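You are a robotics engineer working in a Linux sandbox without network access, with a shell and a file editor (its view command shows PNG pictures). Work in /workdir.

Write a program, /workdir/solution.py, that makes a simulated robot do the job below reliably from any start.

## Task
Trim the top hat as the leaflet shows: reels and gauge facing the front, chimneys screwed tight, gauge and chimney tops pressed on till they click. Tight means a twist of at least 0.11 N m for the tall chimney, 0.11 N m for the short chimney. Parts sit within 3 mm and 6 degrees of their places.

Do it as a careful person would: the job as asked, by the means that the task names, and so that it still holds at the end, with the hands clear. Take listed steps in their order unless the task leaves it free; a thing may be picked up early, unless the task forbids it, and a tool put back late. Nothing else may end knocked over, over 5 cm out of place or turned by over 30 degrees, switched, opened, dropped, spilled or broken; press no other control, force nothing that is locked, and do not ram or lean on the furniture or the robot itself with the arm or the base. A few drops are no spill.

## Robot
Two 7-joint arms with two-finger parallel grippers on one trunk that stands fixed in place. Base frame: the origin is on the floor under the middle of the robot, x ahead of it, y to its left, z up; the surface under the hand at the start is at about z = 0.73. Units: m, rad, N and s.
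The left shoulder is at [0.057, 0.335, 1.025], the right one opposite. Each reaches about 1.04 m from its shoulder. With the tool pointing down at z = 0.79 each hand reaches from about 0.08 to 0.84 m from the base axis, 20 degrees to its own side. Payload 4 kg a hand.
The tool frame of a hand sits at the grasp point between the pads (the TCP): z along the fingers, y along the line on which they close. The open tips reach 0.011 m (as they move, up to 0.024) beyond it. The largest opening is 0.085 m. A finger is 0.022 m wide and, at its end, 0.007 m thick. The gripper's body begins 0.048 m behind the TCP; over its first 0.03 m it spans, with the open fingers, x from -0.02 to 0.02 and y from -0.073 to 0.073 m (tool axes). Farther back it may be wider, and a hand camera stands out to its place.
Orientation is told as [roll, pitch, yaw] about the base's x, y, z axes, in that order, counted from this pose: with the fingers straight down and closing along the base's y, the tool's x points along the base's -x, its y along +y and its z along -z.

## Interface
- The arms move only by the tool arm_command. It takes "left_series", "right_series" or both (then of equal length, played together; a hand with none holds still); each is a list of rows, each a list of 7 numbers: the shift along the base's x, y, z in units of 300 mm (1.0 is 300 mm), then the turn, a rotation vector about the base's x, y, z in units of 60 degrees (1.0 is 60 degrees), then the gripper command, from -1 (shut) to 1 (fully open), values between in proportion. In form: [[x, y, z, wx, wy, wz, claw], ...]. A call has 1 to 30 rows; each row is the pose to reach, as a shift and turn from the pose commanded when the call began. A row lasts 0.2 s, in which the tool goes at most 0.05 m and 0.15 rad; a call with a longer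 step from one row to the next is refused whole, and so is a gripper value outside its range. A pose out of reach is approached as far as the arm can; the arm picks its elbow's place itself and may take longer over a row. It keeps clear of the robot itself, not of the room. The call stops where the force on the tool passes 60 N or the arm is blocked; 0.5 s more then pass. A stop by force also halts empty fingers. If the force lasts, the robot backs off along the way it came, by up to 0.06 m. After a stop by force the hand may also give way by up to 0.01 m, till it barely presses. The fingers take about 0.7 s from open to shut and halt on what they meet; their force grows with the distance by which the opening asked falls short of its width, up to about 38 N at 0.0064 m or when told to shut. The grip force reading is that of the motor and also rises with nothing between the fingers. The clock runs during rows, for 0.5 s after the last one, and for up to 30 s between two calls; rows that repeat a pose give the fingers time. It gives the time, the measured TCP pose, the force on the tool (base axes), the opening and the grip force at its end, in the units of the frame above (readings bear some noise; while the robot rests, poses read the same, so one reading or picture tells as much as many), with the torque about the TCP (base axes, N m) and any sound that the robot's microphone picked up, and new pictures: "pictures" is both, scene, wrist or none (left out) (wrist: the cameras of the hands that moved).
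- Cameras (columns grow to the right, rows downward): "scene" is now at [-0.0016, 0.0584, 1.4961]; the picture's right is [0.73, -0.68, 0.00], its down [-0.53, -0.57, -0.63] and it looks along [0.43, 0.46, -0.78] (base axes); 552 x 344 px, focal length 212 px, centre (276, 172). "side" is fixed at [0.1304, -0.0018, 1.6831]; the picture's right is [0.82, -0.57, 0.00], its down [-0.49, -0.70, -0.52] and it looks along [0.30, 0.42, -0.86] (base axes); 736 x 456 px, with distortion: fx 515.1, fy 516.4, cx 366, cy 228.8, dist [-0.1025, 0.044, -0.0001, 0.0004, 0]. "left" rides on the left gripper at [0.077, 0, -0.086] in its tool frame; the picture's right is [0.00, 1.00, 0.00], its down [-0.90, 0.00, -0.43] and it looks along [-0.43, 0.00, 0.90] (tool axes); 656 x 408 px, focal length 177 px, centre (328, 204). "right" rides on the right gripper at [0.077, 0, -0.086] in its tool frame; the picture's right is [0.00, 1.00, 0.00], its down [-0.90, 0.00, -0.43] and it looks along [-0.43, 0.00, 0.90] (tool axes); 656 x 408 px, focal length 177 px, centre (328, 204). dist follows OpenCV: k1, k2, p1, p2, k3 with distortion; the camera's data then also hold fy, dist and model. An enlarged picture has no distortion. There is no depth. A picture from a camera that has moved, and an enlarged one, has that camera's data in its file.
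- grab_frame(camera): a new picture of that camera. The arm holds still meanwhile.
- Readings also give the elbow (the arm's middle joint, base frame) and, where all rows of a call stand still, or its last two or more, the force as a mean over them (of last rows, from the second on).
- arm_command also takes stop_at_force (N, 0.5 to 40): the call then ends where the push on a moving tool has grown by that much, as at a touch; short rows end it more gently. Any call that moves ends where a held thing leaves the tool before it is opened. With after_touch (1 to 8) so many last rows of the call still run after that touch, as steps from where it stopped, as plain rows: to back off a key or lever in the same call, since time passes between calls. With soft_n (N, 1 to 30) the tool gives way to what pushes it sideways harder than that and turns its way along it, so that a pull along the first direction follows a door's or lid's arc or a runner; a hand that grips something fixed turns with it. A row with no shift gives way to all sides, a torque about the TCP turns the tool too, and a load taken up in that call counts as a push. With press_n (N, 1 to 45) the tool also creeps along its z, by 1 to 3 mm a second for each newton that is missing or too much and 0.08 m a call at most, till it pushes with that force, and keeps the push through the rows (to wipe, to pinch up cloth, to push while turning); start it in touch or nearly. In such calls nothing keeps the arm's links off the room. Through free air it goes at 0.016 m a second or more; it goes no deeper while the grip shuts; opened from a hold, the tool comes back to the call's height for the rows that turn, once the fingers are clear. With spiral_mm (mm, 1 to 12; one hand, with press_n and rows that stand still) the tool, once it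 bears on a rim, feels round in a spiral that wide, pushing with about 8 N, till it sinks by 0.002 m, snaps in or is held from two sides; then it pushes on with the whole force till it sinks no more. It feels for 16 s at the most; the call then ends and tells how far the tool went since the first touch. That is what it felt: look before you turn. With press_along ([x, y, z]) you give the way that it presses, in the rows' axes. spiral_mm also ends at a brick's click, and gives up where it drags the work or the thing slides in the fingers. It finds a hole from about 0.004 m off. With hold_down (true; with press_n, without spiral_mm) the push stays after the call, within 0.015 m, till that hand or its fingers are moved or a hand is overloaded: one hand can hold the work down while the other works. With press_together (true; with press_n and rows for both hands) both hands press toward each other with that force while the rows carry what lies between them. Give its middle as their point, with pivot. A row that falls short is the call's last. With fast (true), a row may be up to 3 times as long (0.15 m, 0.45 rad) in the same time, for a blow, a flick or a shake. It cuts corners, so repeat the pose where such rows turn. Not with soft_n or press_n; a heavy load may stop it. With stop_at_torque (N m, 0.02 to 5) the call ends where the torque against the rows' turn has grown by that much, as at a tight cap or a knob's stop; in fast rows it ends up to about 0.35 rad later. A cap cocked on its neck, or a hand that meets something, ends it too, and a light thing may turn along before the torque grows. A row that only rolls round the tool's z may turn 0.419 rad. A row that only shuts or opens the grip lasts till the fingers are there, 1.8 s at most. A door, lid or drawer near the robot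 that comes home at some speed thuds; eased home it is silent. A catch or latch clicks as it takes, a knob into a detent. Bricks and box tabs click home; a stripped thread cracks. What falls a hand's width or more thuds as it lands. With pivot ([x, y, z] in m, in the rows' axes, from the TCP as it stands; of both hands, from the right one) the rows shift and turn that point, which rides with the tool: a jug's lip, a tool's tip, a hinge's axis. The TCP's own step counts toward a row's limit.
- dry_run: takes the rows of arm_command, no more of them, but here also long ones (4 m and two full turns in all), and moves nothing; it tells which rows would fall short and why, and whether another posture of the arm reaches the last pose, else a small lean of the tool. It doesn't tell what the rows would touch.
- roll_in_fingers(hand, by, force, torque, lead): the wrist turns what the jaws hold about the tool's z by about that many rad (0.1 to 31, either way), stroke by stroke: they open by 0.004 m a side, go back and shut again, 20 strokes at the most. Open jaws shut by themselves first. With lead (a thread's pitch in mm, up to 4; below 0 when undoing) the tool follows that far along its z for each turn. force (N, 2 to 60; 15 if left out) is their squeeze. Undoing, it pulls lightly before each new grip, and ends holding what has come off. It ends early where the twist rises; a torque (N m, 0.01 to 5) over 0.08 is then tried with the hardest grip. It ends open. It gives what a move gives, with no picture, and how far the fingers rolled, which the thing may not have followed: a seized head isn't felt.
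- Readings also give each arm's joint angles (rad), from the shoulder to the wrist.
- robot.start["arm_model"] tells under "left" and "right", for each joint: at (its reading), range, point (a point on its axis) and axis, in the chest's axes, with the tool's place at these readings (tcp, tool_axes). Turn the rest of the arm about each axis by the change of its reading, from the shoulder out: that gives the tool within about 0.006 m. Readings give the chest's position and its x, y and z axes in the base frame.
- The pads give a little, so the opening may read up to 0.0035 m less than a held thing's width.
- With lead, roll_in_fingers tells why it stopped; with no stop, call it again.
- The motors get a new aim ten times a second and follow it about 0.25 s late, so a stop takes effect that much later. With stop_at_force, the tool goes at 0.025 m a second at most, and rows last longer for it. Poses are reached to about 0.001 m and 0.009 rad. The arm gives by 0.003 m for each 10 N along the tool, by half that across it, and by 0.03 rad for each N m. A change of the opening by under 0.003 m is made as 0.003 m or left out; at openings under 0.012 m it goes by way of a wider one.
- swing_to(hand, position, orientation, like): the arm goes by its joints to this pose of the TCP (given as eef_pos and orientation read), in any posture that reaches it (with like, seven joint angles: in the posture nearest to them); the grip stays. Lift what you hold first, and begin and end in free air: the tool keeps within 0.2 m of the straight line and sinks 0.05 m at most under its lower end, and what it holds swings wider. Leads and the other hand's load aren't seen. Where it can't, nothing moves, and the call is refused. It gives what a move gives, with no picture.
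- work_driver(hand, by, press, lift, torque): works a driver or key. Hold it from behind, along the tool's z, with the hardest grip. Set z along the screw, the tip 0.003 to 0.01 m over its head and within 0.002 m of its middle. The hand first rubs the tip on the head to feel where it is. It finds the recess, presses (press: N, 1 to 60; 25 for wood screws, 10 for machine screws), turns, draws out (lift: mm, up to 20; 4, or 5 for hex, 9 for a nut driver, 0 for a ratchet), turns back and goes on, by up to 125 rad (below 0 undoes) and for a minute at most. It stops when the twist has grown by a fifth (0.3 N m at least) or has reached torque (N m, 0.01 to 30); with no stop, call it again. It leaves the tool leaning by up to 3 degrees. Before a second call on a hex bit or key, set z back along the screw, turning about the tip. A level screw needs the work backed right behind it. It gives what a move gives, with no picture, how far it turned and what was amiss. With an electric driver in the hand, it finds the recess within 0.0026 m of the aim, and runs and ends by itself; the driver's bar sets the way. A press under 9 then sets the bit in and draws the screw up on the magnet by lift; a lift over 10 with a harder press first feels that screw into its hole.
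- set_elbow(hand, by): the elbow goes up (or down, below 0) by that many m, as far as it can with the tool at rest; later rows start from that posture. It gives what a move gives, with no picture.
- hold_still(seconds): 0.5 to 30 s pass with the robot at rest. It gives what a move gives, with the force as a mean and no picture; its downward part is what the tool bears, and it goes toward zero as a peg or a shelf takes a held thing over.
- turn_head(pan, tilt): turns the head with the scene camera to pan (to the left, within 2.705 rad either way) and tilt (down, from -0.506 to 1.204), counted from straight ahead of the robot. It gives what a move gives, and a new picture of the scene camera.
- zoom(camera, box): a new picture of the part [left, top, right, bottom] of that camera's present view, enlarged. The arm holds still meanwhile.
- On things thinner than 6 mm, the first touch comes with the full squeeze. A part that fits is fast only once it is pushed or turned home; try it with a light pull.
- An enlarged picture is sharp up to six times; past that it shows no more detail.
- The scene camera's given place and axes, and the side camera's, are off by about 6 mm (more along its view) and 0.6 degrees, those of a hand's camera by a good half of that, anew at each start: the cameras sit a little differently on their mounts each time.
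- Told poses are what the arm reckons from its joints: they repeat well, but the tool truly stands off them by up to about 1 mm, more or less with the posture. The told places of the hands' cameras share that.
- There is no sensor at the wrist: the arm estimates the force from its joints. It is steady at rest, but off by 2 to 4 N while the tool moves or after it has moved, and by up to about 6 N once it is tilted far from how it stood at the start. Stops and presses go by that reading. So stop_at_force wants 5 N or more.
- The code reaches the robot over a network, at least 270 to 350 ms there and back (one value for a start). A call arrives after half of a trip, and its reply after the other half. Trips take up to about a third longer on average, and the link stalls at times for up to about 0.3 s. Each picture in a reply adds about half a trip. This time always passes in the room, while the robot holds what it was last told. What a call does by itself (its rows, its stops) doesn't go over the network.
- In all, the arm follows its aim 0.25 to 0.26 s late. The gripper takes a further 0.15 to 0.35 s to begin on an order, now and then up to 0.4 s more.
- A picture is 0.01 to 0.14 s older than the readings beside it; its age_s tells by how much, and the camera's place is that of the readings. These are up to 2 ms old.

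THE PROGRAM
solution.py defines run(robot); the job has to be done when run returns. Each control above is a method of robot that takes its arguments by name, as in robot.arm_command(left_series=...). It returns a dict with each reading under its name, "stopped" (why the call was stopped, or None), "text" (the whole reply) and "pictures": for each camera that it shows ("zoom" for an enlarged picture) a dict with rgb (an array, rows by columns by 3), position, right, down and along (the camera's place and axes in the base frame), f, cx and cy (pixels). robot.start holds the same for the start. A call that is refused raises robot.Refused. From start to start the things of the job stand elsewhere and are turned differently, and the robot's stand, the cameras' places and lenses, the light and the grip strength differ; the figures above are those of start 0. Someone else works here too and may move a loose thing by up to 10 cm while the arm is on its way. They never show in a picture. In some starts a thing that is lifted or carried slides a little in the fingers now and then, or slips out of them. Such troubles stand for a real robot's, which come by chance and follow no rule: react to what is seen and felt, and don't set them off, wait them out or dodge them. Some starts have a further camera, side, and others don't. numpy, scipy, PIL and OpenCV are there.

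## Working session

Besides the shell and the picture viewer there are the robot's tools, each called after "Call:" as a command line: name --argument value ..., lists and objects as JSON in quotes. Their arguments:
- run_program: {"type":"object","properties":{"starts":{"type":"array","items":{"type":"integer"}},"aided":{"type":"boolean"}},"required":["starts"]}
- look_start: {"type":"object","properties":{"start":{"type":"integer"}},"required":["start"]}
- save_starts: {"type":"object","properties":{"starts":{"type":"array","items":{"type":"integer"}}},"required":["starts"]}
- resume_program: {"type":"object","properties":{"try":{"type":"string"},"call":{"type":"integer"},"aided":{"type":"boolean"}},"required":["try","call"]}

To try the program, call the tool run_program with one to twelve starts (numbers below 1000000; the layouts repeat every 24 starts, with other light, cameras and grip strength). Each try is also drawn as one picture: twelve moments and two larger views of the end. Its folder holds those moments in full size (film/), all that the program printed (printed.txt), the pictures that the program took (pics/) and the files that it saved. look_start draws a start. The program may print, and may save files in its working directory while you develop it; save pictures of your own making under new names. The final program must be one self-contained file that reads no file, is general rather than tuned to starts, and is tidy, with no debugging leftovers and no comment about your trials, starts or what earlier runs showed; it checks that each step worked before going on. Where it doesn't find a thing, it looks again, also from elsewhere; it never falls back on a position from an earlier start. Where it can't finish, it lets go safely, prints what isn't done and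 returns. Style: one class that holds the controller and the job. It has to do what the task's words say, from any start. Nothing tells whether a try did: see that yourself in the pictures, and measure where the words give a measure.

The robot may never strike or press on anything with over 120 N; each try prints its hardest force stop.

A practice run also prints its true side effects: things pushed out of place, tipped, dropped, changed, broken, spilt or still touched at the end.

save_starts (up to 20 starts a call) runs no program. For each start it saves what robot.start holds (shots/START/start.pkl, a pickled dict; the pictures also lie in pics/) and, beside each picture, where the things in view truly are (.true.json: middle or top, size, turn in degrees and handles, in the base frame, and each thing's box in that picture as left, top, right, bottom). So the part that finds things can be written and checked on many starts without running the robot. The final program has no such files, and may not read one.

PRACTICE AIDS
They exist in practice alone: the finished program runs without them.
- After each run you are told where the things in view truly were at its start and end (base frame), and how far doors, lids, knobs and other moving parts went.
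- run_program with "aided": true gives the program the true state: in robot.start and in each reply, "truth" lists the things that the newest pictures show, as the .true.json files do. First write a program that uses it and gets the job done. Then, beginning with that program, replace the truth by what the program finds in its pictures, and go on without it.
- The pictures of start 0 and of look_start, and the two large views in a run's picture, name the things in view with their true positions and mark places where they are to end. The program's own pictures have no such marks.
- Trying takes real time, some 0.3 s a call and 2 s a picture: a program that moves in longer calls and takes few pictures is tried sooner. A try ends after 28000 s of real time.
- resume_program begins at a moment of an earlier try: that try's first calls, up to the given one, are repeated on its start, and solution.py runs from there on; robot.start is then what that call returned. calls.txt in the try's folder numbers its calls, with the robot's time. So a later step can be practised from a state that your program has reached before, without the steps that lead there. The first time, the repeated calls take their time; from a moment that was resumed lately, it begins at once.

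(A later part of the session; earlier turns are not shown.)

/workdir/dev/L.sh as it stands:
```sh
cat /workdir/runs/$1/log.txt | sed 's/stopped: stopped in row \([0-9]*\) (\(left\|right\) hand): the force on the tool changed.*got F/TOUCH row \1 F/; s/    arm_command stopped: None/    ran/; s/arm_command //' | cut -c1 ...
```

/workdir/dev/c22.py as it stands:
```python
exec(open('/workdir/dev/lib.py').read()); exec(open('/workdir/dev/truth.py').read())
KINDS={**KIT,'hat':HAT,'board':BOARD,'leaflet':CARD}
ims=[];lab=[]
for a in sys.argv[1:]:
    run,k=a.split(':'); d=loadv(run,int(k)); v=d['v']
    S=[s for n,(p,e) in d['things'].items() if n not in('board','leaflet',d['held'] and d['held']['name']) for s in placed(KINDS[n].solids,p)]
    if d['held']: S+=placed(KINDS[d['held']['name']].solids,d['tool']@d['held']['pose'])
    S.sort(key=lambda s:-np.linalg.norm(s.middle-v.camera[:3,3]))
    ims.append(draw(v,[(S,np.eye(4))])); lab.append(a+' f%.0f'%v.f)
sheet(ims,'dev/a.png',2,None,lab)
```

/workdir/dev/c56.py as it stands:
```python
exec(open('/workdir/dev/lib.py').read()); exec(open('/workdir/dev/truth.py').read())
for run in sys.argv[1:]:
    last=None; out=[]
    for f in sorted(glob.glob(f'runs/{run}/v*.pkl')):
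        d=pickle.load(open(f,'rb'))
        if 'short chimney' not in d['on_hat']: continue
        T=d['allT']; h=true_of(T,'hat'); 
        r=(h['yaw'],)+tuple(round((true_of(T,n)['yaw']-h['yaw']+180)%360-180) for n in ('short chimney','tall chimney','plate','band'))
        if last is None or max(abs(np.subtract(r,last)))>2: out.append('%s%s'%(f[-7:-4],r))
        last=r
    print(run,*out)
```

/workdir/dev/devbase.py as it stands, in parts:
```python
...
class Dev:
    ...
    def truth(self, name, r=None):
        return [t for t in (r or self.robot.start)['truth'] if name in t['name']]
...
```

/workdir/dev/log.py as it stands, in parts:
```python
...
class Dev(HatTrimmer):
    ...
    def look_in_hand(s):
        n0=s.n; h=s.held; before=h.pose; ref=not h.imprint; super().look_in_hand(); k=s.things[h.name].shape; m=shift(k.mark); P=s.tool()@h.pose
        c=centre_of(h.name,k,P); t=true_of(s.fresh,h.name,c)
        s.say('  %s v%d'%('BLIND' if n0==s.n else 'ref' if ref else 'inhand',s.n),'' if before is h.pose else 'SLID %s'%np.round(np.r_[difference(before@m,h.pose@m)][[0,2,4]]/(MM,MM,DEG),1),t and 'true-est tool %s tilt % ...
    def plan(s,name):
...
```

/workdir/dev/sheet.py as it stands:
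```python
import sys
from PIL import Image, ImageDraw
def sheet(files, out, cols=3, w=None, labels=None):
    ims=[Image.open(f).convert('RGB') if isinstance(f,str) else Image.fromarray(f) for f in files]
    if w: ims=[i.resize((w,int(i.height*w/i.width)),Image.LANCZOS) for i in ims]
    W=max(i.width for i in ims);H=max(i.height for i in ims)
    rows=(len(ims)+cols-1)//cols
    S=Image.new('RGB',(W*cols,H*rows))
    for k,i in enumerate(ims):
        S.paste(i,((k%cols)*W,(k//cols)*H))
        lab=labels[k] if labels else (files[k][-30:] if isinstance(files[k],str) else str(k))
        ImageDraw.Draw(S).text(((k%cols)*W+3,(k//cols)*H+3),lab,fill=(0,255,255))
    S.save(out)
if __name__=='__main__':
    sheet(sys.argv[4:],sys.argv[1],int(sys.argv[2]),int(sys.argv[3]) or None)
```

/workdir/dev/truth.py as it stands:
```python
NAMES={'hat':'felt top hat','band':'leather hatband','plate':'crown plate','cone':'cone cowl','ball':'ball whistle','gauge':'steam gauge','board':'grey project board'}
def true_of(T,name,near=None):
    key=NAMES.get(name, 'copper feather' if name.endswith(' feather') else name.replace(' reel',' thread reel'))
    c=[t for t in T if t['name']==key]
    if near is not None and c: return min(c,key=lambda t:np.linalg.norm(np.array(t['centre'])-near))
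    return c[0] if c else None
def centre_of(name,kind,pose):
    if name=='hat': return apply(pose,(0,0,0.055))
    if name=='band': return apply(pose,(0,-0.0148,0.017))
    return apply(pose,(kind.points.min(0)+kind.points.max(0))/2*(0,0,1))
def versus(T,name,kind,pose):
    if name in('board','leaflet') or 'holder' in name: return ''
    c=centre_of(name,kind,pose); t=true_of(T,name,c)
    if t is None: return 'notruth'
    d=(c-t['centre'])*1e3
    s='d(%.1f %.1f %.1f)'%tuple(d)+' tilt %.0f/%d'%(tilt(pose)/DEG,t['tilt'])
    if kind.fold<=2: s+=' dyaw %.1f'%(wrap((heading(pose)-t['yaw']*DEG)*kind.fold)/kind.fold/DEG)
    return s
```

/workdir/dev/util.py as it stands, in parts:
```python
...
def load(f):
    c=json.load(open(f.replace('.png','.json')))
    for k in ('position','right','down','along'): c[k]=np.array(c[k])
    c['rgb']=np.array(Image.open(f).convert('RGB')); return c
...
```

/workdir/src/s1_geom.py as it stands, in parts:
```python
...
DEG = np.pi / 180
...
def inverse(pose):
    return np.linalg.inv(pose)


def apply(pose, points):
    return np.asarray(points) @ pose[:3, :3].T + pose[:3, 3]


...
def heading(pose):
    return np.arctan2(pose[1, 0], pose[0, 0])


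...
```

```bash
cd /workdir; for r in 73 74 76 79; do echo == $r; sh dev/L.sh 042_start$r 170 | grep "TROUBLE\|TOUCH\|PLAN\|SLID \|SLIDE\|dragged\|False\|found\|close\|pressed" | awk '{printf "%s;", $0} END {print ""}' | sed 's/  */ /g; s/TOUCH row [0-9]* F \[[^]]*\] /T/g; s/\[[0-9]*|[0-9]*\] //g; s/true-est tool//g'; done; OMP_NUM_THREADS=1 python3 dev/c56.py 042_start73 042_start74 042_start76 042_start79
```

```text
== 73
close 18 19 left [253. 127.] ['band', 'short chimney', 'right feather', 'left feather', 'first feather holder'];close 20 21 left [328. 14.] ['band', 'short chimney', 'left feather', 'second feather holder'];close 22 23 left [313. 130.] ['band', 'left feather', 'second feather holder'];PLAN band left lean 20/20 w 56.7 0.1s;PLAN red reel left lean 15/15 w 27.5 0.1s;ref v32 SLID [-0.2 -0. 0. ]  [ 0.9 -0.4 0.3] tilt 0/0;PLAN yellow reel left lean 15/15 w 27.5 0.1s;ref v37 SLID [-0.3 -0.1 0. ]  [ 0.6 -0.4 0.2] tilt 0/0;PLAN green reel left lean 0/0 w 27.5 0.6s;ref v42 SLID [-0.1 -0. -0. ]  [0.8 0.8 0. ] tilt 0/0;PLAN blue reel left lean 15/15 w 27.5 (stop) 3.5s;ref v47 SLID [-0.1 -0. -0. ]  [ 0.8 -0.7 0.3] tilt 0/0;PLAN blue reel left lean 0/0 w 27.5 0.8s;ref v50 SLID [ 0.1 -0. -0. ]  [0.7 0.1 0.2] tilt 0/0;PLAN purple reel left lean 0/0 w 27.5 0.7s;ref v55 SLID [-0.4 -0. 0. ]  [0.6 0.3 0. ] tilt 0/0;PLAN plate left lean 0/0 w 20.0 0.2s;PLAN short chimney left lean 31/60 w 27.5 0.1s;ref v65 SLID [-0. 0. 0.]  [1.6 0.5 0.4] tilt 91/91;TROUBLE the short chimney doesn't get tight;screwed False lean 0 TRUE in hat [ 34 16 117] foot 94 yaw 39 tilt 0 hat -101.0;PLAN tall chimney left lean 0/0 w 27.5 0.2s;ref v111 SLID [-0.1 0. -0. ]  [0.4 0.1 0.1] tilt 0/0;SLIDE plate;dragged plate d(-0.3 -0.1 1.0) tilt 0/0 dyaw 0.3 to goal [0.4 1. 1.2];PLAN cone left lean 0/0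 w 34.0 0.2s;ref v134 SLID [-0. -0. -0.]  [0.7 0.1 0.1] tilt 0/0;T;pressed lean 0 True;PLAN ball left lean 0/0 w 22.0 0.2s;ref v140 SLID [0.1 0. 0. ]  [ 1.7 -0.2 0.3] tilt 0/0;T;T;T;pressed lean 0 True;PLAN gauge left lean 0/0 w 14.0 0.3s;pressed lean 1 True;PLAN right feather left lean 0/0 w 2.4 0.1s;PLAN left feather left lean 10/10 w 2.4 0.3s;
== 74
close 21 22 right [256. 121.] ['band', 'left feather', 'second feather holder'];found ball d(-3.0 -0.5 0.2) tilt 0/0 0.80;found band d(-2.7 1.4 0.0) tilt 0/0 dyaw 0.6 0.60;PLAN band left lean 20/20 w 56.7 0.1s;PLAN red reel left lean 15/15 w 27.5 0.8s;ref v31 SLID [-0.1 -0. -0. ]  [ 1.8 -0.4 0.4] tilt 0/0;PLAN yellow reel left lean 0/0 w 27.5 0.7s;ref v36 SLID [-0.4 -0. 0. ]  [ 2.1 -0.7 -0. ] tilt 0/0;PLAN green reel left lean 0/0 w 27.5 0.7s;ref v41 SLID [-0.5 -0. 0. ]  [ 2.5 -0.8 -0. ] tilt 1/0;PLAN blue reel left lean 0/0 w 27.5 0.8s;ref v46 SLID [-0.4 -0. 0. ]  [ 1.8 -0.6 -0. ] tilt 0/0;PLAN purple reel left lean 0/0 w 27.5 0.8s;ref v51 SLID [-0.1 0. -0. ]  [ 2.5 -0.7 -0. ] tilt 0/0;PLAN plate left lean 10/10 w 20.0 0.4s;PLAN short chimney left lean 15/15 w 27.5 0.2s;ref v61 SLID [-0.2 -0.1 0. ]  [ 1.9 -0.6 0.5] tilt 0/0;PLAN tall chimney left lean 15/15 w 27.5 0.1s;ref v83 SLID [-0.2 -0.1 0. ]  [ 1.9 -0.9 0.5] tilt 0/0;SLIDE plate;dragged plate d(-1.1 -0.4 -0.0) tilt 0/0 dyaw 0.5 to goal [ 1.8 4.1 10.3];SLIDE plate;dragged plate d(-1.3 0.3 -0.0) tilt 0/0 dyaw 0.0 to goal [0.1 0.3 0.7];PLAN cone left lean 15/15 w 34.0 0.0s;ref v103 SLID [-0.2 -0. -0. ]  [ 2.6 -0.7 0.7] tilt 0/0;pressed lean 10 True;PLAN ball left lean 15/15 w 22.0 0.0s;ref v109 SLID [0.1 0. 0. ]  [ 2.4 -0.6 0.9] tilt 1/0;pressed lean 9 True;PLAN gauge right lean 30/30 w 14.0 0.1s;pressed lean 9 True;PLAN right feather right lean 20/20 w 2.4 0.0s;PLAN left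 feather right lean 0/0 w 2.4 (stop) 0.4s;PLAN left feather left lean 40/40 w 2.4 0.1s;SLIDE short chimney;dragged short chimney d(-0.8 1.4 0.5) tilt 0/0 to goal [ 0.6 0.3 -12.7];SLIDE short chimney;dragged short chimney d(-1.0 0.8 1.5) tilt 0/0 to goal [ 0.8 -0.2 -0.7];
== 76
PLAN band left lean 40/40 w 56.7 0.0s;PLAN red reel left lean 30/30 w 27.5 0.5s;ref v29 SLID [-0.1 -0.1 -0. ]  [-0.7 -0.5 -0.2] tilt 0/0;PLAN yellow reel left lean 0/0 w 27.5 0.7s;ref v34 SLID [-0.1 -0. 0. ]  [ 0. -0.2 0.1] tilt 1/0;PLAN green reel left lean 0/0 w 27.5 0.7s;ref v39 SLID [-0.1 -0. -0. ]  [-0.7 -0.2 0.1] tilt 0/0;PLAN blue reel left lean 0/0 w 27.5 0.7s;ref v44 SLID [ 0. 0. -0.]  [-0.7 -1. 0.1] tilt 1/0;PLAN purple reel left lean 0/0 w 27.5 0.7s;ref v49 SLID [-0.3 -0. 0. ]  [-0.2 -0.3 -0.9] tilt 1/0;PLAN plate left lean 10/10 w 20.0 0.2s;T;PLAN short chimney left lean 15/15 w 27.5 0.2s;ref v59 SLID [-0. -0. -0.]  [-0.7 0. -0. ] tilt 0/0;PLAN tall chimney left lean 30/30 w 26.0 0.1s;ref v79 SLID [-0.1 -0. 0. ]  [ 0.5 -0.5 0.5] tilt 0/0;SLIDE plate;dragged plate d(0.3 0.1 0.1) tilt 0/0 dyaw -0.3 to goal [0.9 2.5 5.6];PLAN cone left lean 30/30 w 34.0 0.1s;ref v97 SLID [-0.3 -0.2 0. ]  [ 0.1 -0.6 0.2] tilt 0/0;pressed lean 19 True;PLAN ball left lean 15/15 w 22.0 0.0s;pressed lean 19 True;PLAN gauge right lean 30/30 w 14.0 0.1s;PLAN gauge left lean 30/30 w 38.0 0.1s;locate v109 gauge False 0.13 0.18 moved [0. 0. 0.] 0.0 err d(-56.9 -55.8 0.1) tilt 0/5 dyaw -9.2;TROUBLE the gauge isn't where it was;close 113 114 left [133. 117.] ['gauge'];close 127 128 right [ 466. -203.] ['gauge'];close 129 130 right [267. 130.] ['gauge'];close 135 136 left [ 290. -204.] ['gauge'];close 137 138 left [ 425. -206.] ['gauge'];close 139 140 left [ 165. -204.] ['gauge'];close 145 146 right [198. 123.] ['gauge'];close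 147 148 right [447. 281.] ['gauge'];close 153 154 right [249. 168.] ['gauge'];close 157 158 left [-106. -98.] ['gauge'];close 161 162 left [-465. -193.] ['gauge'];close 169 170 right [590. 101.] ['gauge'];found gauge d(2.0 -3.2 0.1) tilt 0/5 dyaw 10.6 0.42;PLAN gauge right lean 30/30 w 14.0 0.1s;PLAN gauge right lean 30/30 w 14.0 0.1s;TROUBLE the fingers didn't get hold of the gauge;PLAN gauge left lean 30/30 w 38.0 0.0s;locate v184 plate False 0.06 0.14 moved [0. 0. 0.] 0.0 err d(-29.7 -35.1 0.1) tilt 0/0 dyaw -2.0;T;T;pressed lean 19 True;PLAN right feather right lean 30/30 w 2.4 0.0s;locate v188 right feather False 0.16 0.07 moved [0. 0. 0.] 0.0 err d(-0.5 -1.3 0.1) tilt 0/0 dyaw -2.3;TROUBLE the right feather isn't where it was;PLAN right feather right lean 30/30 w 2.4 0.1s;TROUBLE no way to bring the left feather to its place;TROUBLE no way to bring the left feather to its place;TROUBLE no way to bring the left feather to its place;TROUBLE no way to bring the left feather to its place;
== 79
close 18 19 left [254. 128.] ['band', 'gauge', 'left feather', 'gauge holder', 'second feather holder'];close 20 21 left [178. 123.] ['band', 'gauge', 'gauge holder'];PLAN band left lean 20/20 w 56.7 (stop) 0.5s;dragged band d(-0.5 -0.1 -0.2) tilt 0/0 dyaw -0.0 to goal [-0.3 -0.8 0.4];PLAN band left lean 15/15 w 56.7 0.1s;inhand v28 SLID [-0.6 1.7 -0.8]  [-0.2 0.4 -0.8] tilt 1/1;PLAN red reel left lean 15/15 w 27.5 0.2s;ref v32 SLID [-0.6 -0.2 0. ]  [-0.4 0.2 -0.3] tilt 0/0;T;T;PLAN yellow reel left lean 15/15 w 27.5 0.1s;ref v39 SLID [-0.2 -0.1 -0. ]  [0.6 0.1 0. ] tilt 0/0;T;PLAN green reel left lean 15/15 w 27.5 0.2s;ref v44 SLID [-0.2 -0. -0. ]  [ 0.6 -0.1 -0. ] tilt 0/0;T;PLAN blue reel left lean 15/15 w 27.5 (stop) 3.7s;ref v49 SLID [-0.7 -0.2 0. ]  [ 0.4 0. -0. ] tilt 0/0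;PLAN blue reel left lean 0/0 w 27.5 0.8s;ref v52 SLID [-0.5 -0. 0. ]  [ 0.2 0.2 -0.1] tilt 0/0;T;PLAN purple reel left lean 0/0 w 27.5 0.8s;ref v57 SLID [ 0. -0. -0.]  [ 0.5 -0. -0.2] tilt 0/0;T;PLAN plate left lean 0/0 w 20.0 0.3s;PLAN short chimney left lean 0/0 w 27.5 0.3s;ref v67 SLID [-0. 0. -0.]  [ 0.6 0.4 -0.2] tilt 0/0;TROUBLE the short chimney doesn't get tight;screwed False lean 0 TRUE in hat [ 34 16 117] foot 94 yaw -128 tilt 0 hat -107.0;locate v122 plate False 0.08 0.18 moved [0. 0. 0.] 0.0 err d(28.7 11.9 0.8) tilt 0/0 dyaw 11.8 yaws [-129.0, 102.0, -90.0];locate v123 plate False 0.15 0.13 moved [0. 0. 0.] 0.0 err d(28.7 11.9 0.8) tilt 0/0 dyaw 11.8 yaws [-129.0, 102.0, -90.0];locate v124 plate False 0.15 0.18 moved [0. 0. 0.] 0.0 err d(28.7 11.9 0.8) tilt 0/0 dyaw 11.8 yaws [-129.0, 102.0, -90.0];locate v125 plate False 0.07 0.26 moved [0. 0. 0.] 0.0 err d(28.7 11.9 0.8) tilt 0/0 dyaw 11.8 yaws [-129.0, 102.0, -90.0];locate v128 plate False 0.36 0.36 moved [0. 0. 0.] 0.0 err d(-4.8 -0.4 0.8) tilt 0/0 dyaw 33.8 yaws [-129.0, 102.0, -90.0];PLAN tall chimney left lean 0/0 w 27.5 0.2s;ref v137 SLID [-0.2 -0. -0. ]  [-0. -0. -0.2] tilt 0/0;locate v139 hat False 0.34 0.34 moved [0. 0. 0.] 0.0 err d(-2.0 1.4 0.8) tilt 0/0 dyaw 25.4;TROUBLE the tall chimney doesn't get tight;screwed False lean 0 TRUE in hat [-34 16 128] foot 94 yaw 141 tilt 0 hat -136.0;SLIDE plate;dragged plate d(-0.1 -0.3 0.8) tilt 0/0 dyaw -0.6 to goal [1. 2.4 7.6];SLIDE plate;dragged plate d(-0.3 0.4 0.8) tilt 0/0 dyaw -0.5 to goal [ 0.3 -0.3 2.5];PLAN cone left lean 30/30 w 34.0 0.1s;ref v205 SLID [-0. -0. -0.]  [1. 0.3 0.6] tilt 0/0;T;T;T;T;T;T;T;T;T;T;pressed lean 0 True;PLAN ball left lean 0/0 w 22.0 0.3s;ref v215 SLID [-0.1 -0. 0. ]  [ 1.3 -0.4 0.2] tilt 1/0;pressed lean 1 True;PLAN gauge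 left lean 10/10 w 14.0 0.4s;pressed lean 1 True;PLAN right feather left lean 0/0 w 2.4 0.1s;PLAN left feather left lean 10/10 w 2.4 0.3s;TROUBLE the left feather slipped out of the fingers;PLAN left feather left lean 10/10 w 2.4 0.3s;
042_start73 069(-90.0, -150, 0, -1, -1) 070(-90.0, -166, 0, -1, -1) 071(-91.0, -171, 1, -1, -1) 074(-93.0, -177, 3, 0, 0) 077(-93.0, 176, 3, -1, -1) 078(-93.0, 164, 3, -1, -1) 079(-93.0, 152, 3, -1, -1) 080(-93.0, 141, 3, -1, -1) 081(-96.0, 139, 6, 0, 0) 087(-98.0, 133, 8, -1, -1) 090(-100.0, 127, 10, -1, 0) 091(-100.0, 114, 10, -1, 0) 092(-100.0, 102, 10, 0, 0) 093(-100.0, 90, 10, 0, 0) 094(-99.0, 77, 9, -1, -1) 095(-99.0, 64, 9, 0, -1) 096(-100.0, 53, 10, 1, 0) 097(-100.0, 42, 10, 0, 0) 098(-100.0, 38, 10, 0, -1) 107(-105.0, 38, 15, 1, -1) 108(-114.0, 38, 24, 1, -1) 112(-114.0, 38, 61, 1, -1) 114(-114.0, 38, 58, 1, 0) 116(-116.0, 39, 47, 0, 0) 117(-116.0, 38, 34, 0, 0) 118(-116.0, 38, 22, 0, 0) 119(-116.0, 39, 4, 0, 0) 120(-116.0, 38, -8, 0, 0) 121(-116.0, 38, -20, 0, -1) 122(-116.0, 38, -32, 0, 0) 123(-116.0, 38, -44, 0, 0) 124(-116.0, 38, -56, 0, 0) 125(-116.0, 39, -68, 0, 0) 126(-116.0, 39, -80, 0, 0) 127(-116.0, 39, -92, 0, 0) 128(-116.0, 39, -104, 0, 0) 129(-124.0, 38, -107, 0, -1) 132(-92.0, 38, -106, 0, 0)
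042_start74 065(-135.0, 30, 0, 0, -2) 066(-148.0, 120, 13, 0, -1) 067(-148.0, 109, 13, 0, -2) 068(-149.0, 97, 14, 0, -1) 069(-149.0, 84, 14, 0, -1) 070(-149.0, 71, 14, 0, -2) 071(-149.0, 57, 14, 0, -2) 072(-149.0, 44, 14, 0, -2) 073(-149.0, 31, 14, 0, -2) 074(-149.0, 20, 14, 0, -2) 075(-149.0, 8, 14, 0, -2) 076(-150.0, -3, 15, 0, -1) 077(-150.0, -15, 15, 0, -1) 078(-150.0, -27, 15, 0, -1) 079(-155.0, -32, 20, 0, -2) 080(-167.0, -31, 32, 0, -1) 084(-167.0, -31, 90, 0, -1) 088(-168.0, -32, 65, 0, -2) 089(-168.0, -32, 53, 0, -2) 090(-168.0, -31, 41, 0, -2) 091(-168.0, -31, 29, 0, -1) 092(-169.0, -31, 20, 1, -1) 093(-171.0, -31, 16, 0, -1) 095(-176.0, -31, 16, 1, -1) 096(178.0, -31, 16, 1, -1) 099(-122.0, -31, 16, 0, -1) 101(-112.0, -31, 16, 0, -1) 135(-123.0, -44, 16, 1, 0) 137(-134.0, -45, 15, 0, -1)
042_start76 063(-135.0, 61, 0, -1, -1) 064(-137.0, 50, 2, 0, -1) 065(-137.0, 41, 2, 0, -1) 066(-137.0, 31, 2, 0, -1) 067(-137.0, 19, 2, 0, -1) 068(-137.0, 7, 2, -1, -1) 069(-137.0, -5, 2, -1, -1) 070(-137.0, -17, 2, 0, -1) 071(-137.0, -29, 2, 0, -1) 072(-137.0, -41, 2, 0, -1) 073(-137.0, -53, 2, 0, -1) 074(-137.0, -64, 2, 0, -1) 076(-148.0, -66, 13, 0, -1) 080(-148.0, -65, 45, 0, -1) 084(-149.0, -66, 15, 0, -1) 085(-149.0, -66, 4, -1, -1) 086(-149.0, -66, -9, -1, -1) 087(-149.0, -66, -21, -1, -1) 088(-149.0, -66, -33, 0, -1) 089(-149.0, -66, -44, 0, -1) 090(-149.0, -66, -56, 0, -1) 091(-150.0, -66, -66, 0, -1) 092(-162.0, -66, -66, 0, -1) 095(-117.0, -66, -67, 0, -1)
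042_start79 071(-90.0, 43, 0, -1, -1) 072(-91.0, 22, 1, -1, -2) 073(-94.0, 22, 4, -1, -1) 076(-95.0, 16, 5, -1, -1) 078(-96.0, 10, 6, -1, -2) 079(-96.0, -1, 6, -1, -2) 080(-97.0, -11, 7, 0, -1) 081(-97.0, -23, 7, 0, -1) 082(-98.0, -31, 8, -1, -1) 092(-100.0, -47, 10, -1, -1) 093(-101.0, -59, 11, 0, 0) 094(-101.0, -72, 11, 0, 0) 095(-101.0, -89, 11, 0, 0) 096(-101.0, -102, 11, 0, 0) 097(-101.0, -114, 11, 0, 0) 098(-100.0, -127, 10, -1, -1) 102(-107.0, -128, 17, 0, 0) 113(-115.0, -129, 25, 1, -1) 116(-119.0, -128, 29, 1, 0) 119(-118.0, -125, 28, 0, -1) 120(-118.0, -118, 28, 0, -1) 121(-118.0, -109, 28, 0, -1) 122(-129.0, -129, 39, 0, -1) 138(-129.0, -129, 85, 0, -1) 141(-129.0, -128, 88, 0, 0) 143(-130.0, -128, 59, 0, -1) 144(-130.0, -128, 48, 0, 0) 145(-130.0, -128, 35, 0, 0) 146(-130.0, -128, 22, 1, 0) 147(-129.0, -129, 5, 0, -1) 148(-129.0, -129, -7, 0, -1) 149(-130.0, -129, -18, 0, -1) 150(-130.0, -129, -31, 0, -1) 151(-131.0, -128, -42, 0, -1) 152(-131.0, -129, -54, 0, -1) 153(-131.0, -129, -66, -1, -1) 154(-132.0, -128, -77, 0, -1) 155(-132.0, -129, -88, 0, -1) 156(-132.0, -129, -101, 0, -1) 157(-132.0, -129, -112, 0, -1) 158(-133.0, -128, -123, 0, -1) 159(-133.0, -129, -135, 0, -1) 160(-133.0, -129, -147, 0, -1) 161(-134.0, -128, -159, 0, -1) 162(-134.0, -128, -170, 0, -1) 163(-134.0, -129, -176, 0, -1) 164(-134.0, -129, 176, 0, -1) 165(-135.0, -128, 168, 0, 0) 166(-134.0, -129, 164, 0, -1) 167(-135.0, -128, 155, 1, 0) 168(-135.0, -128, 143, 0, -1) 169(-135.0, -129, 140, 0, -1) 180(-142.0, -129, 140, 0, -1) 198(-155.0, -128, 141, 0, -1) 201(-98.0, -129, 141, 0, -1) 203(-93.0, -129, 141, 0, -1)
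```

```bash
cd /workdir; ls runs/042_start73 | grep -v "^v\|^state" ; sed -n 205,225p runs/042_start73/calls.txt | cut -c1-300; cat > dev/c60.py <<'EOF'
exec(open('/workdir/dev/lib.py').read()); exec(open('/workdir/dev/truth.py').read())
run,name,a,b=sys.argv[1:]
for k in range(int(a),int(b)+1):
    d=pickle.load(open(f'runs/{run}/v{k:03d}.pkl','rb')); t=true_of(d['truth'],name); h=true_of(d['truth'],'hat'); T=d['tool']
    if not t: continue
    foot=np.r_[t['centre'][:2],t['foot_top_z'][0]]
    print(k,'w %.1f'%(d['width']*1e3),'foot in tool',np.round(apply(inverse(T),foot)*1e3,1),'tool z %.1f yaw %.0f'%(T[2,3]*1e3,heading(T)/DEG),'chimney',t['centre'],t['yaw'],'rel',round((t['yaw']-h['yaw']+180)%360-180),'hat',h['yaw'],h['foot_top_z'],h['tilt'])
EOF
python3 dev/c60.py 042_start73 "short chimney" 69 109
```

```text
calls.txt
film
film.png
log.txt
pics
printed.txt
solution.py
205 525.2 s arm_command
206 526.6 s arm_command
207 532.6 s arm_command
208 534.1 s arm_command
209 540.1 s arm_command
210 540.5 s zoom
211 543.4 s arm_command
212 543.8 s zoom
213 546.8 s arm_command
214 547.0 s zoom
215 549.9 s arm_command
216 556.5 s arm_command
217 558.2 s arm_command
218 559.6 s arm_command
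219 559.9 s zoom
220 562.5 s arm_command
221 562.7 s zoom
222 565.4 s arm_command
223 565.6 s zoom
224 568.2 s arm_command
225 568.6 s zoom
69 w 37.9 foot in tool [-2.6  2.5 85.9] tool z 923.9 yaw 91 chimney [0.446, 0.511, 0.861] 120.0 rel -150 hat -90.0 [0.739, 0.849] 0
70 w 26.9 foot in tool [ 0.5 -0.4 27.7] tool z 861.7 yaw -94 chimney [0.447, 0.511, 0.857] 104.0 rel -166 hat -90.0 [0.739, 0.849] 0
71 w 27.1 foot in tool [ 0.3  0.  27.6] tool z 861.6 yaw -106 chimney [0.446, 0.511, 0.857] 98.0 rel -171 hat -91.0 [0.739, 0.849] 0
72 w 28.1 foot in tool [ 0.6 -0.1 27.3] tool z 861.3 yaw -119 chimney [0.446, 0.51, 0.857] 98.0 rel -171 hat -91.0 [0.739, 0.849] 0
73 w 26.9 foot in tool [-1.8  0.1 27.5] tool z 861.5 yaw 78 chimney [0.446, 0.509, 0.857] 96.0 rel -172 hat -92.0 [0.739, 0.849] 0
74 w 27.1 foot in tool [-2.7 -0.2 27.4] tool z 861.4 yaw 67 chimney [0.445, 0.51, 0.857] 90.0 rel -177 hat -93.0 [0.739, 0.849] 0
75 w 28.1 foot in tool [-2.   0.  27.4] tool z 861.4 yaw 54 chimney [0.445, 0.509, 0.857] 89.0 rel -178 hat -93.0 [0.739, 0.849] 0
76 w 27.1 foot in tool [-3.   0.1 27.5] tool z 861.5 yaw 42 chimney [0.446, 0.509, 0.857] 89.0 rel -178 hat -93.0 [0.739, 0.849] 0
77 w 26.9 foot in tool [-3.2 -0.4 27.5] tool z 861.5 yaw 31 chimney [0.444, 0.509, 0.857] 83.0 rel 176 hat -93.0 [0.739, 0.849] 0
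78 w 26.9 foot in tool [-2.9 -0.3 27.1] tool z 861.1 yaw 18 chimney [0.443, 0.51, 0.857] 71.0 rel 164 hat -93.0 [0.739, 0.849] 0
79 w 26.9 foot in tool [-2.8 -0.5 27. ] tool z 861.0 yaw 6 chimney [0.443, 0.511, 0.857] 59.0 rel 152 hat -93.0 [0.739, 0.849] 0
80 w 26.9 foot in tool [-2.5 -0.1 26.9] tool z 860.9 yaw -5 chimney [0.444, 0.512, 0.857] 48.0 rel 141 hat -93.0 [0.739, 0.849] 0
81 w 27.1 foot in tool [-4.3  0.1 27.2] tool z 861.2 yaw -17 chimney [0.443, 0.514, 0.857] 43.0 rel 139 hat -96.0 [0.739, 0.849] 0
82 w 28.1 foot in tool [-3.6  0.9 27. ] tool z 861.0 yaw -30 chimney [0.443, 0.513, 0.857] 42.0 rel 138 hat -96.0 [0.739, 0.849] 0
83 w 27.1 foot in tool [-4.4  0.5 26.9] tool z 860.9 yaw -42 chimney [0.443, 0.512, 0.857] 42.0 rel 138 hat -96.0 [0.739, 0.849] 0
84 w 27.1 foot in tool [-2.3  0.6 27. ] tool z 861.0 yaw -53 chimney [0.444, 0.514, 0.857] 40.0 rel 138 hat -98.0 [0.739, 0.849] 0
85 w 28.1 foot in tool [-4.8  0.3 26.9] tool z 860.9 yaw -66 chimney [0.445, 0.514, 0.857] 40.0 rel 138 hat -98.0 [0.739, 0.849] 0
86 w 27.6 foot in tool [-2.4  0.6 27. ] tool z 861.0 yaw -78 chimney [0.445, 0.514, 0.857] 40.0 rel 138 hat -98.0 [0.739, 0.849] 0
87 w 26.9 foot in tool [-2.9 -0.4 26.6] tool z 860.6 yaw -90 chimney [0.447, 0.514, 0.857] 35.0 rel 133 hat -98.0 [0.739, 0.849] 0
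88 w 27.6 foot in tool [-2.7  0.2 26.7] tool z 860.7 yaw -101 chimney [0.447, 0.514, 0.857] 35.0 rel 133 hat -98.0 [0.739, 0.849] 0
89 w 28.1 foot in tool [-2.  -0.5 26.5] tool z 860.5 yaw -114 chimney [0.448, 0.513, 0.857] 35.0 rel 133 hat -98.0 [0.739, 0.849] 0
90 w 26.9 foot in tool [ 1.7 -0.7 27. ] tool z 861.0 yaw 79 chimney [0.445, 0.513, 0.857] 27.0 rel 127 hat -100.0 [0.739, 0.849] 0
91 w 26.9 foot in tool [ 2.   0.1 26.9] tool z 860.9 yaw 66 chimney [0.446, 0.513, 0.857] 14.0 rel 114 hat -100.0 [0.739, 0.849] 0
92 w 26.9 foot in tool [ 1.6 -0.6 26.9] tool z 860.9 yaw 54 chimney [0.446, 0.513, 0.857] 2.0 rel 102 hat -100.0 [0.739, 0.849] 0
93 w 26.9 foot in tool [ 1.4  0.6 27.9] tool z 860.9 yaw 43 chimney [0.448, 0.512, 0.856] -10.0 rel 90 hat -100.0 [0.739, 0.849] 0
94 w 26.9 foot in tool [ 1.6  0.3 27.6] tool z 860.6 yaw 30 chimney [0.449, 0.512, 0.856] -22.0 rel 77 hat -99.0 [0.739, 0.849] 0
95 w 26.9 foot in tool [ 1.3 -0.4 27.5] tool z 860.5 yaw 18 chimney [0.449, 0.512, 0.856] -35.0 rel 64 hat -99.0 [0.739, 0.849] 0
96 w 26.9 foot in tool [ 1.9  0.1 27.6] tool z 860.6 yaw 6 chimney [0.45, 0.511, 0.856] -47.0 rel 53 hat -100.0 [0.739, 0.849] 0
97 w 26.9 foot in tool [ 1.5  0.5 27.5] tool z 860.5 yaw -5 chimney [0.449, 0.51, 0.856] -58.0 rel 42 hat -100.0 [0.739, 0.849] 0
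98 w 27.6 foot in tool [ 3.  -0.  27.2] tool z 860.2 yaw -17 chimney [0.448, 0.51, 0.856] -62.0 rel 38 hat -100.0 [0.739, 0.849] 0
99 w 28.1 foot in tool [ 2.8  0.4 26.7] tool z 859.7 yaw -30 chimney [0.448, 0.509, 0.856] -63.0 rel 38 hat -101.0 [0.739, 0.849] 0
100 w 26.9 foot in tool [ 3.5 -0.2 26.7] tool z 859.7 yaw -42 chimney [0.449, 0.509, 0.856] -63.0 rel 38 hat -101.0 [0.739, 0.849] 0
101 w 37.9 foot in tool [ 3.9  1.3 85.7] tool z 918.7 yaw -42 chimney [0.449, 0.509, 0.856] -62.0 rel 39 hat -101.0 [0.739, 0.849] 0
102 w 37.9 foot in tool [ 0.1  1.3 87.5] tool z 920.5 yaw 80 chimney [0.449, 0.509, 0.856] -62.0 rel 39 hat -101.0 [0.739, 0.849] 0
103 w 27.1 foot in tool [-0.  -0.6 27.7] tool z 861.7 yaw 69 chimney [0.449, 0.509, 0.857] -63.0 rel 38 hat -101.0 [0.739, 0.849] 0
104 w 27.1 foot in tool [-1.2  0.4 27.6] tool z 861.6 yaw 58 chimney [0.449, 0.508, 0.857] -63.0 rel 39 hat -102.0 [0.739, 0.849] 0
105 w 28.1 foot in tool [-2.1 -0.2 27.6] tool z 861.6 yaw 44 chimney [0.448, 0.508, 0.857] -64.0 rel 38 hat -102.0 [0.739, 0.849] 0
106 w 27.1 foot in tool [-0.2  0.3 27.9] tool z 860.9 yaw 33 chimney [0.449, 0.508, 0.856] -63.0 rel 39 hat -102.0 [0.738, 0.848] 0
107 w 26.9 foot in tool [-2.   0.7 27.3] tool z 861.3 yaw 21 chimney [0.447, 0.509, 0.857] -67.0 rel 38 hat -105.0 [0.739, 0.849] 0
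108 w 27.1 foot in tool [-2.7 -0.2 27.5] tool z 861.5 yaw 9 chimney [0.447, 0.508, 0.857] -76.0 rel 38 hat -114.0 [0.739, 0.849] 0
109 w 37.2 foot in tool [-1.8  0.6 87.7] tool z 920.7 yaw 9 chimney [0.448, 0.508, 0.856] -76.0 rel 38 hat -114.0 [0.739, 0.849] 0
```

```bash
cd /workdir; OMP_NUM_THREADS=1 python3 dev/c22.py 042_start73:72 042_start73:75 042_start73:79 042_start73:85 042_start73:92 042_start73:100
```

```text
(no output)
```

View /workdir/dev/a.png

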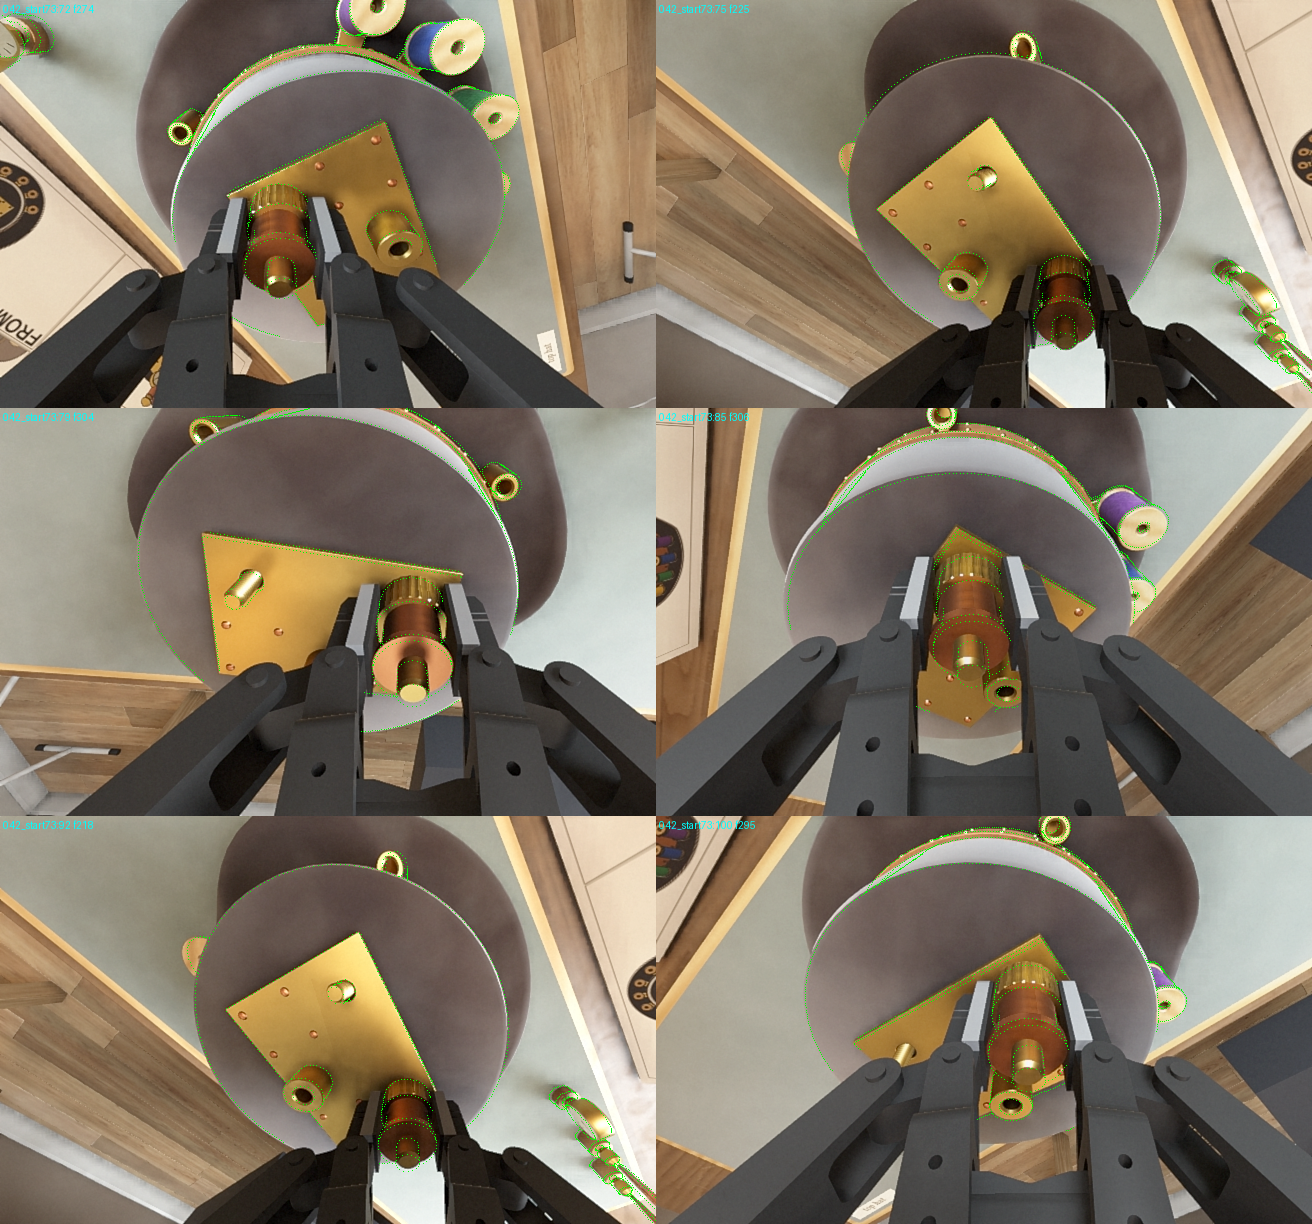

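```bash
cd /workdir; grep -h -i "heard" runs/042_start7*/log.txt | sed 's/.*heard/heard/' | sort | uniq -c; sh dev/L.sh 042_start76 170 | sed -n '/BRING gauge/,$p' | grep -v "^.*round \|close " | cut -c1-170
```

```text
     12 heard: snap']
[403|854] BRING gauge
[403|854] PLAN gauge right lean 30/30 w 14.0  0.1s
[405|863] swing left [-1.84  0.48 -1.84  1.67  0.46  1.61  0.05] psi 43
[407|867]   locate v108 gauge True 0.21 0.50 0.56 moved [-24.6 -18.9   0. ] -6.9 err d(-56.9 -54.8 0.1) tilt 0/5 dyaw -9.2
[407|867] BRING gauge
[407|867] PLAN gauge left lean 30/30 w 38.0  0.1s
[410|879]   locate v109 gauge False 0.13 0.18 moved [0. 0. 0.] 0.0 err d(-56.9 -55.8 0.1) tilt 0/5 dyaw -9.2
[410|879] TROUBLE the gauge isn't where it was
[410|879] BRING gauge
[446|1003] swing right [-1.85  0.47 -1.85  1.68  0.46  1.6   0.04] psi 43
[497|1181] swing right [-1.85  0.47 -1.84  1.67  0.45  1.6   0.05] psi 43
[548|1361]   found gauge d(2.0 -3.2 0.1) tilt 0/5 dyaw 10.6 0.42
[548|1361]   ok missing []
[548|1361] BRING gauge
[548|1361] PLAN gauge right lean 30/30 w 14.0  0.1s
[551|1379]   locate v179 gauge True 0.32 0.63 moved [-3.3  3.9  0. ] -7.6 err d(-1.3 0.7 0.1) tilt 0/5 dyaw 3.0
[551|1379] BRING gauge
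[551|1379] PLAN gauge right lean 30/30 w 14.0  0.1s
[553|1381]   locate v180 gauge True 0.67 0.67 moved [ 0.1 -0.2  0. ] -1.7 err d(-1.2 0.6 0.1) tilt 0/5 dyaw 1.2
[557|1388] TROUBLE the fingers didn't get hold of the gauge
[557|1388] BRING gauge
[557|1388] PLAN gauge left lean 30/30 w 38.0  0.0s
[560|1400]   locate v181 gauge True 0.65 0.65 moved [-0.6  0.1  0. ] -0.4 err d(-1.8 1.7 0.1) tilt 0/5 dyaw 0.8
[563|1406]   grip 37.7
[564|1406]   ref v182  true-est tool [ 2.1 -0.2  1.3] tilt 5/0
[567|1415]   inhand v183  true-est tool [ 2.4 -0.4  1.7] tilt 5/0
[568|1415]   locate v184 plate False 0.06 0.14 moved [0. 0. 0.] 0.0 err d(-29.7 -35.1 0.1) tilt 0/0 dyaw -2.0
[569|1415]   locate v185 hat True 0.09 0.68 0.82 moved [28.8 34.6  0. ] 1.2 err d(-1.4 -0.0 0.1) tilt 0/0 dyaw -1.1
[571|1423]     TOUCH row 7 F [-0.5 -2.3  1. ] 
[572|1425]     TOUCH row 4 F [-2.1 -0.1  0.4] 
[572|1425]   put: above goal [ 0.  -0.3 -0.5]
[575|1428]   locate v186 plate True 0.62 0.62 0.95 moved [ 2.  -0.4  0. ] 0.1 err d(0.1 -0.0 0.1) tilt 0/0 dyaw 0.2
[575|1428]   seating v186 gauge True 0.83 0.83 0.49 TRUE in hat [ -1 -25 125] foot 95 yaw -1 tilt 0
[575|1428] PRESS gauge
[577|1431]   locate v187 gauge True 0.62 0.62 0.56 moved [ 0.5 -0.2  0. ] -0.9 err d(-0.1 -0.3 0.6) tilt 0/0 dyaw 0.3
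[591|1453]     ran F [-5.2  1.1 30.7] ['heard: snap']
[592|1456]   pressed lean 19 True
[592|1456] BRING right feather
[592|1456] PLAN right feather right lean 30/30 w 2.4  0.0s
[595|1464]   locate v188 right feather False 0.16 0.07 moved [0. 0. 0.] 0.0 err d(-0.5 -1.3 0.1) tilt 0/0 dyaw -2.3
[595|1464] TROUBLE the right feather isn't where it was
[595|1464] BRING right feather
[601|1474]   ok rigr 0.67 missing []
[601|1474] BRING right feather
[601|1474] PLAN right feather right lean 30/30 w 2.4  0.1s
[603|1478]   locate v192 right feather True 0.47 0.12 moved [-1.5  0.9  0. ] -2.3 err d(-0.8 -0.3 0.1) tilt 0/0 dyaw 1.5
[606|1484]   grip 2.9
[606|1484]   BLIND v192  true-est tool [0.5 0.1 0.5] tilt 0/0
[609|1489]   ref v193  true-est tool [-0.5 -0.8 -0.3] tilt 0/0
[610|1489]   locate v194 band True 0.56 0.56 0.81 moved [1.5 2.1 0. ] 1.0 err d(0.9 0.5 0.1) tilt 0/0 dyaw -0.4
[610|1489]   home_in True 0.81 [-0.1  0.4  0. ]
[612|1497]   put: above goal [-0.3  0.9 -0.6]
[615|1501]   locate v195 band True 0.38 0.48 0.33 moved [ 0.4 -3.8  0. ] 0.4 err d(2.1 -2.7 0.1) tilt 0/0 dyaw -0.4
[615|1501]   seating v195 right feather True 0.46 0.61 0.40 TRUE in hat [79 61 70] foot 9 yaw -53 tilt 0
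[615|1501] BRING left feather
[615|1501] TROUBLE no way to bring the left feather to its place
[615|1501] BRING left feather
[621|1511]   ok lefr 0.63 missing []
[621|1511] BRING left feather
[621|1511] TROUBLE no way to bring the left feather to its place
[621|1511] BRING left feather
[627|1523]   ok lefr 0.60 missing []
[627|1523] BRING left feather
[627|1523] TROUBLE no way to bring the left feather to its place
[627|1523] BRING left feather
[633|1537]   ok lefr 0.66 missing []
[633|1537] BRING left feather
[633|1537] TROUBLE no way to bring the left feather to its place
```

```bash
cd /workdir; sh dev/L.sh 042_start79 170 | sed -n '/BRING cone/,/PRESS cone/p'; sh dev/L.sh 042_start79 170 | sed -n '/BRING left feather/,$p'
```

```text
[546|1196] BRING cone
[546|1196] PLAN cone left lean 30/30 w 34.0  0.1s
[549|1206]   locate v204 cone True 0.76 0.76 moved [ 1.3 -0.6  0. ] -0.0 err d(1.2 -0.3 0.0) tilt 0/0
[552|1212]   grip 33.6
[553|1212]   ref v205 SLID [-0. -0. -0.] true-est tool [1.  0.3 0.6] tilt 0/0
[558|1225]   inhand v206  true-est tool [0.3 0.3 0.6] tilt 0/0
[559|1225]   locate v207 tall chimney True 0.65 0.65 0.47 moved [-1.4  0.8  0. ] 0.3 err d(0.2 0.8 2.3) tilt 0/0
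[561|1231]     TOUCH row 5 F [-0.7 -1.2  3.8] 
[562|1232]     TOUCH row 3 F [-0.5 -2.7  2.6] 
[563|1234]     TOUCH row 3 F [-2.1 -2.4  4.1] 
[566|1237]   inhand v208  true-est tool [ 0.6 -0.2  0.5] tilt 3/0
[567|1237]   locate v209 tall chimney True 0.63 0.63 0.44 moved [0.2 0.1 0. ] 0.0 err d(0.4 0.9 2.3) tilt 0/0
[569|1243]     TOUCH row 5 F [ 0.  -2.7  0.8] 
[570|1244]     TOUCH row 3 F [-0.4 -4.3  1. ] 
[571|1246]     TOUCH row 2 F [-0.9 -3.1  1.7] 
[573|1247]   inhand v210  true-est tool [ 0.8 -0.8  0.7] tilt 4/0
[575|1252]     TOUCH row 5 F [ 2.  -0.5 -0.1] 
[576|1253]     TOUCH row 3 F [ 0.5 -1.6  1.9] 
[577|1254]     TOUCH row 3 F [ 1.4 -1.3  0.2] 
[579|1256]   inhand v211  true-est tool [ 0.   0.8 -0.3] tilt 8/0
[581|1260]     TOUCH row 6 F [-0.1 -3.2  1.1] 
[582|1262]   put: above goal [-1.4 -0.2 -1.3]
[585|1265]   locate v212 tall chimney True 0.62 0.61 0.00 moved [-0.5  1.2  0. ] 0.7 err d(0.9 1.1 2.3) tilt 0/0
[585|1265]   seating v212 cone True 0.83 0.83 0.38 TRUE in hat [-34  15 164] foot 152 yaw 13 tilt 0
[585|1265] PRESS cone
[662|1404] BRING left feather
[662|1404] PLAN left feather left lean 10/10 w 2.4  0.3s
[664|1410]   locate v231 left feather True 0.70 0.70 0.65 moved [0.1 2.3 0. ] -0.4 err d(-0.2 1.1 -0.2) tilt 0/0 dyaw 2.7
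[667|1416]   grip 2.4
[668|1416]   ref v232  true-est tool [ 1.  -0.3 -0.3] tilt 0/0
[669|1418]     stopped: stopped in row 4 (left hand): the held thing left the tool; the commanded pose is now the measured one F [-1.6 -0.4  0.6] 
[669|1418] TROUBLE the left feather slipped out of the fingers
[669|1418] BRING left feather
[675|1426] round 233 235 left [254. 128.] ['left feather']
[675|1426]   ok lefr 0.60 missing []
[675|1426] BRING left feather
[675|1426] PLAN left feather left lean 10/10 w 2.4  0.3s
[677|1431]   locate v236 left feather True 0.70 0.70 0.69 moved [0.4 0.1 0. ] 0.6 err d(0.5 0.7 -0.2) tilt 0/0 dyaw -3.4
[680|1436]   grip 2.4
[681|1436]   ref v237  true-est tool [ 0.6  0.3 -0.3] tilt 0/0
[684|1444]   inhand v238  true-est tool [ 0.7  0.  -0.9] tilt 0/0
[685|1444]   locate v239 band True 0.54 0.54 0.66 moved [0.  0.1 0. ] -1.3 err d(-2.2 1.1 -0.2) tilt 0/0 dyaw -0.2
[685|1444]   home_in True 0.71 [-0.1  0.   0. ]
[687|1458]   put: above goal [-0.3  0.4 -1. ]
[690|1460]   locate v240 band True 0.49 0.45 0.68 moved [ 0.2 -0.2  0. ] -0.3 err d(-2.0 1.0 -0.2) tilt 0/0 dyaw -0.5
[690|1460]   seating v240 left feather True 0.65 0.64 0.51 TRUE in hat [-79  64  70] foot 9 yaw 50 tilt 0
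```

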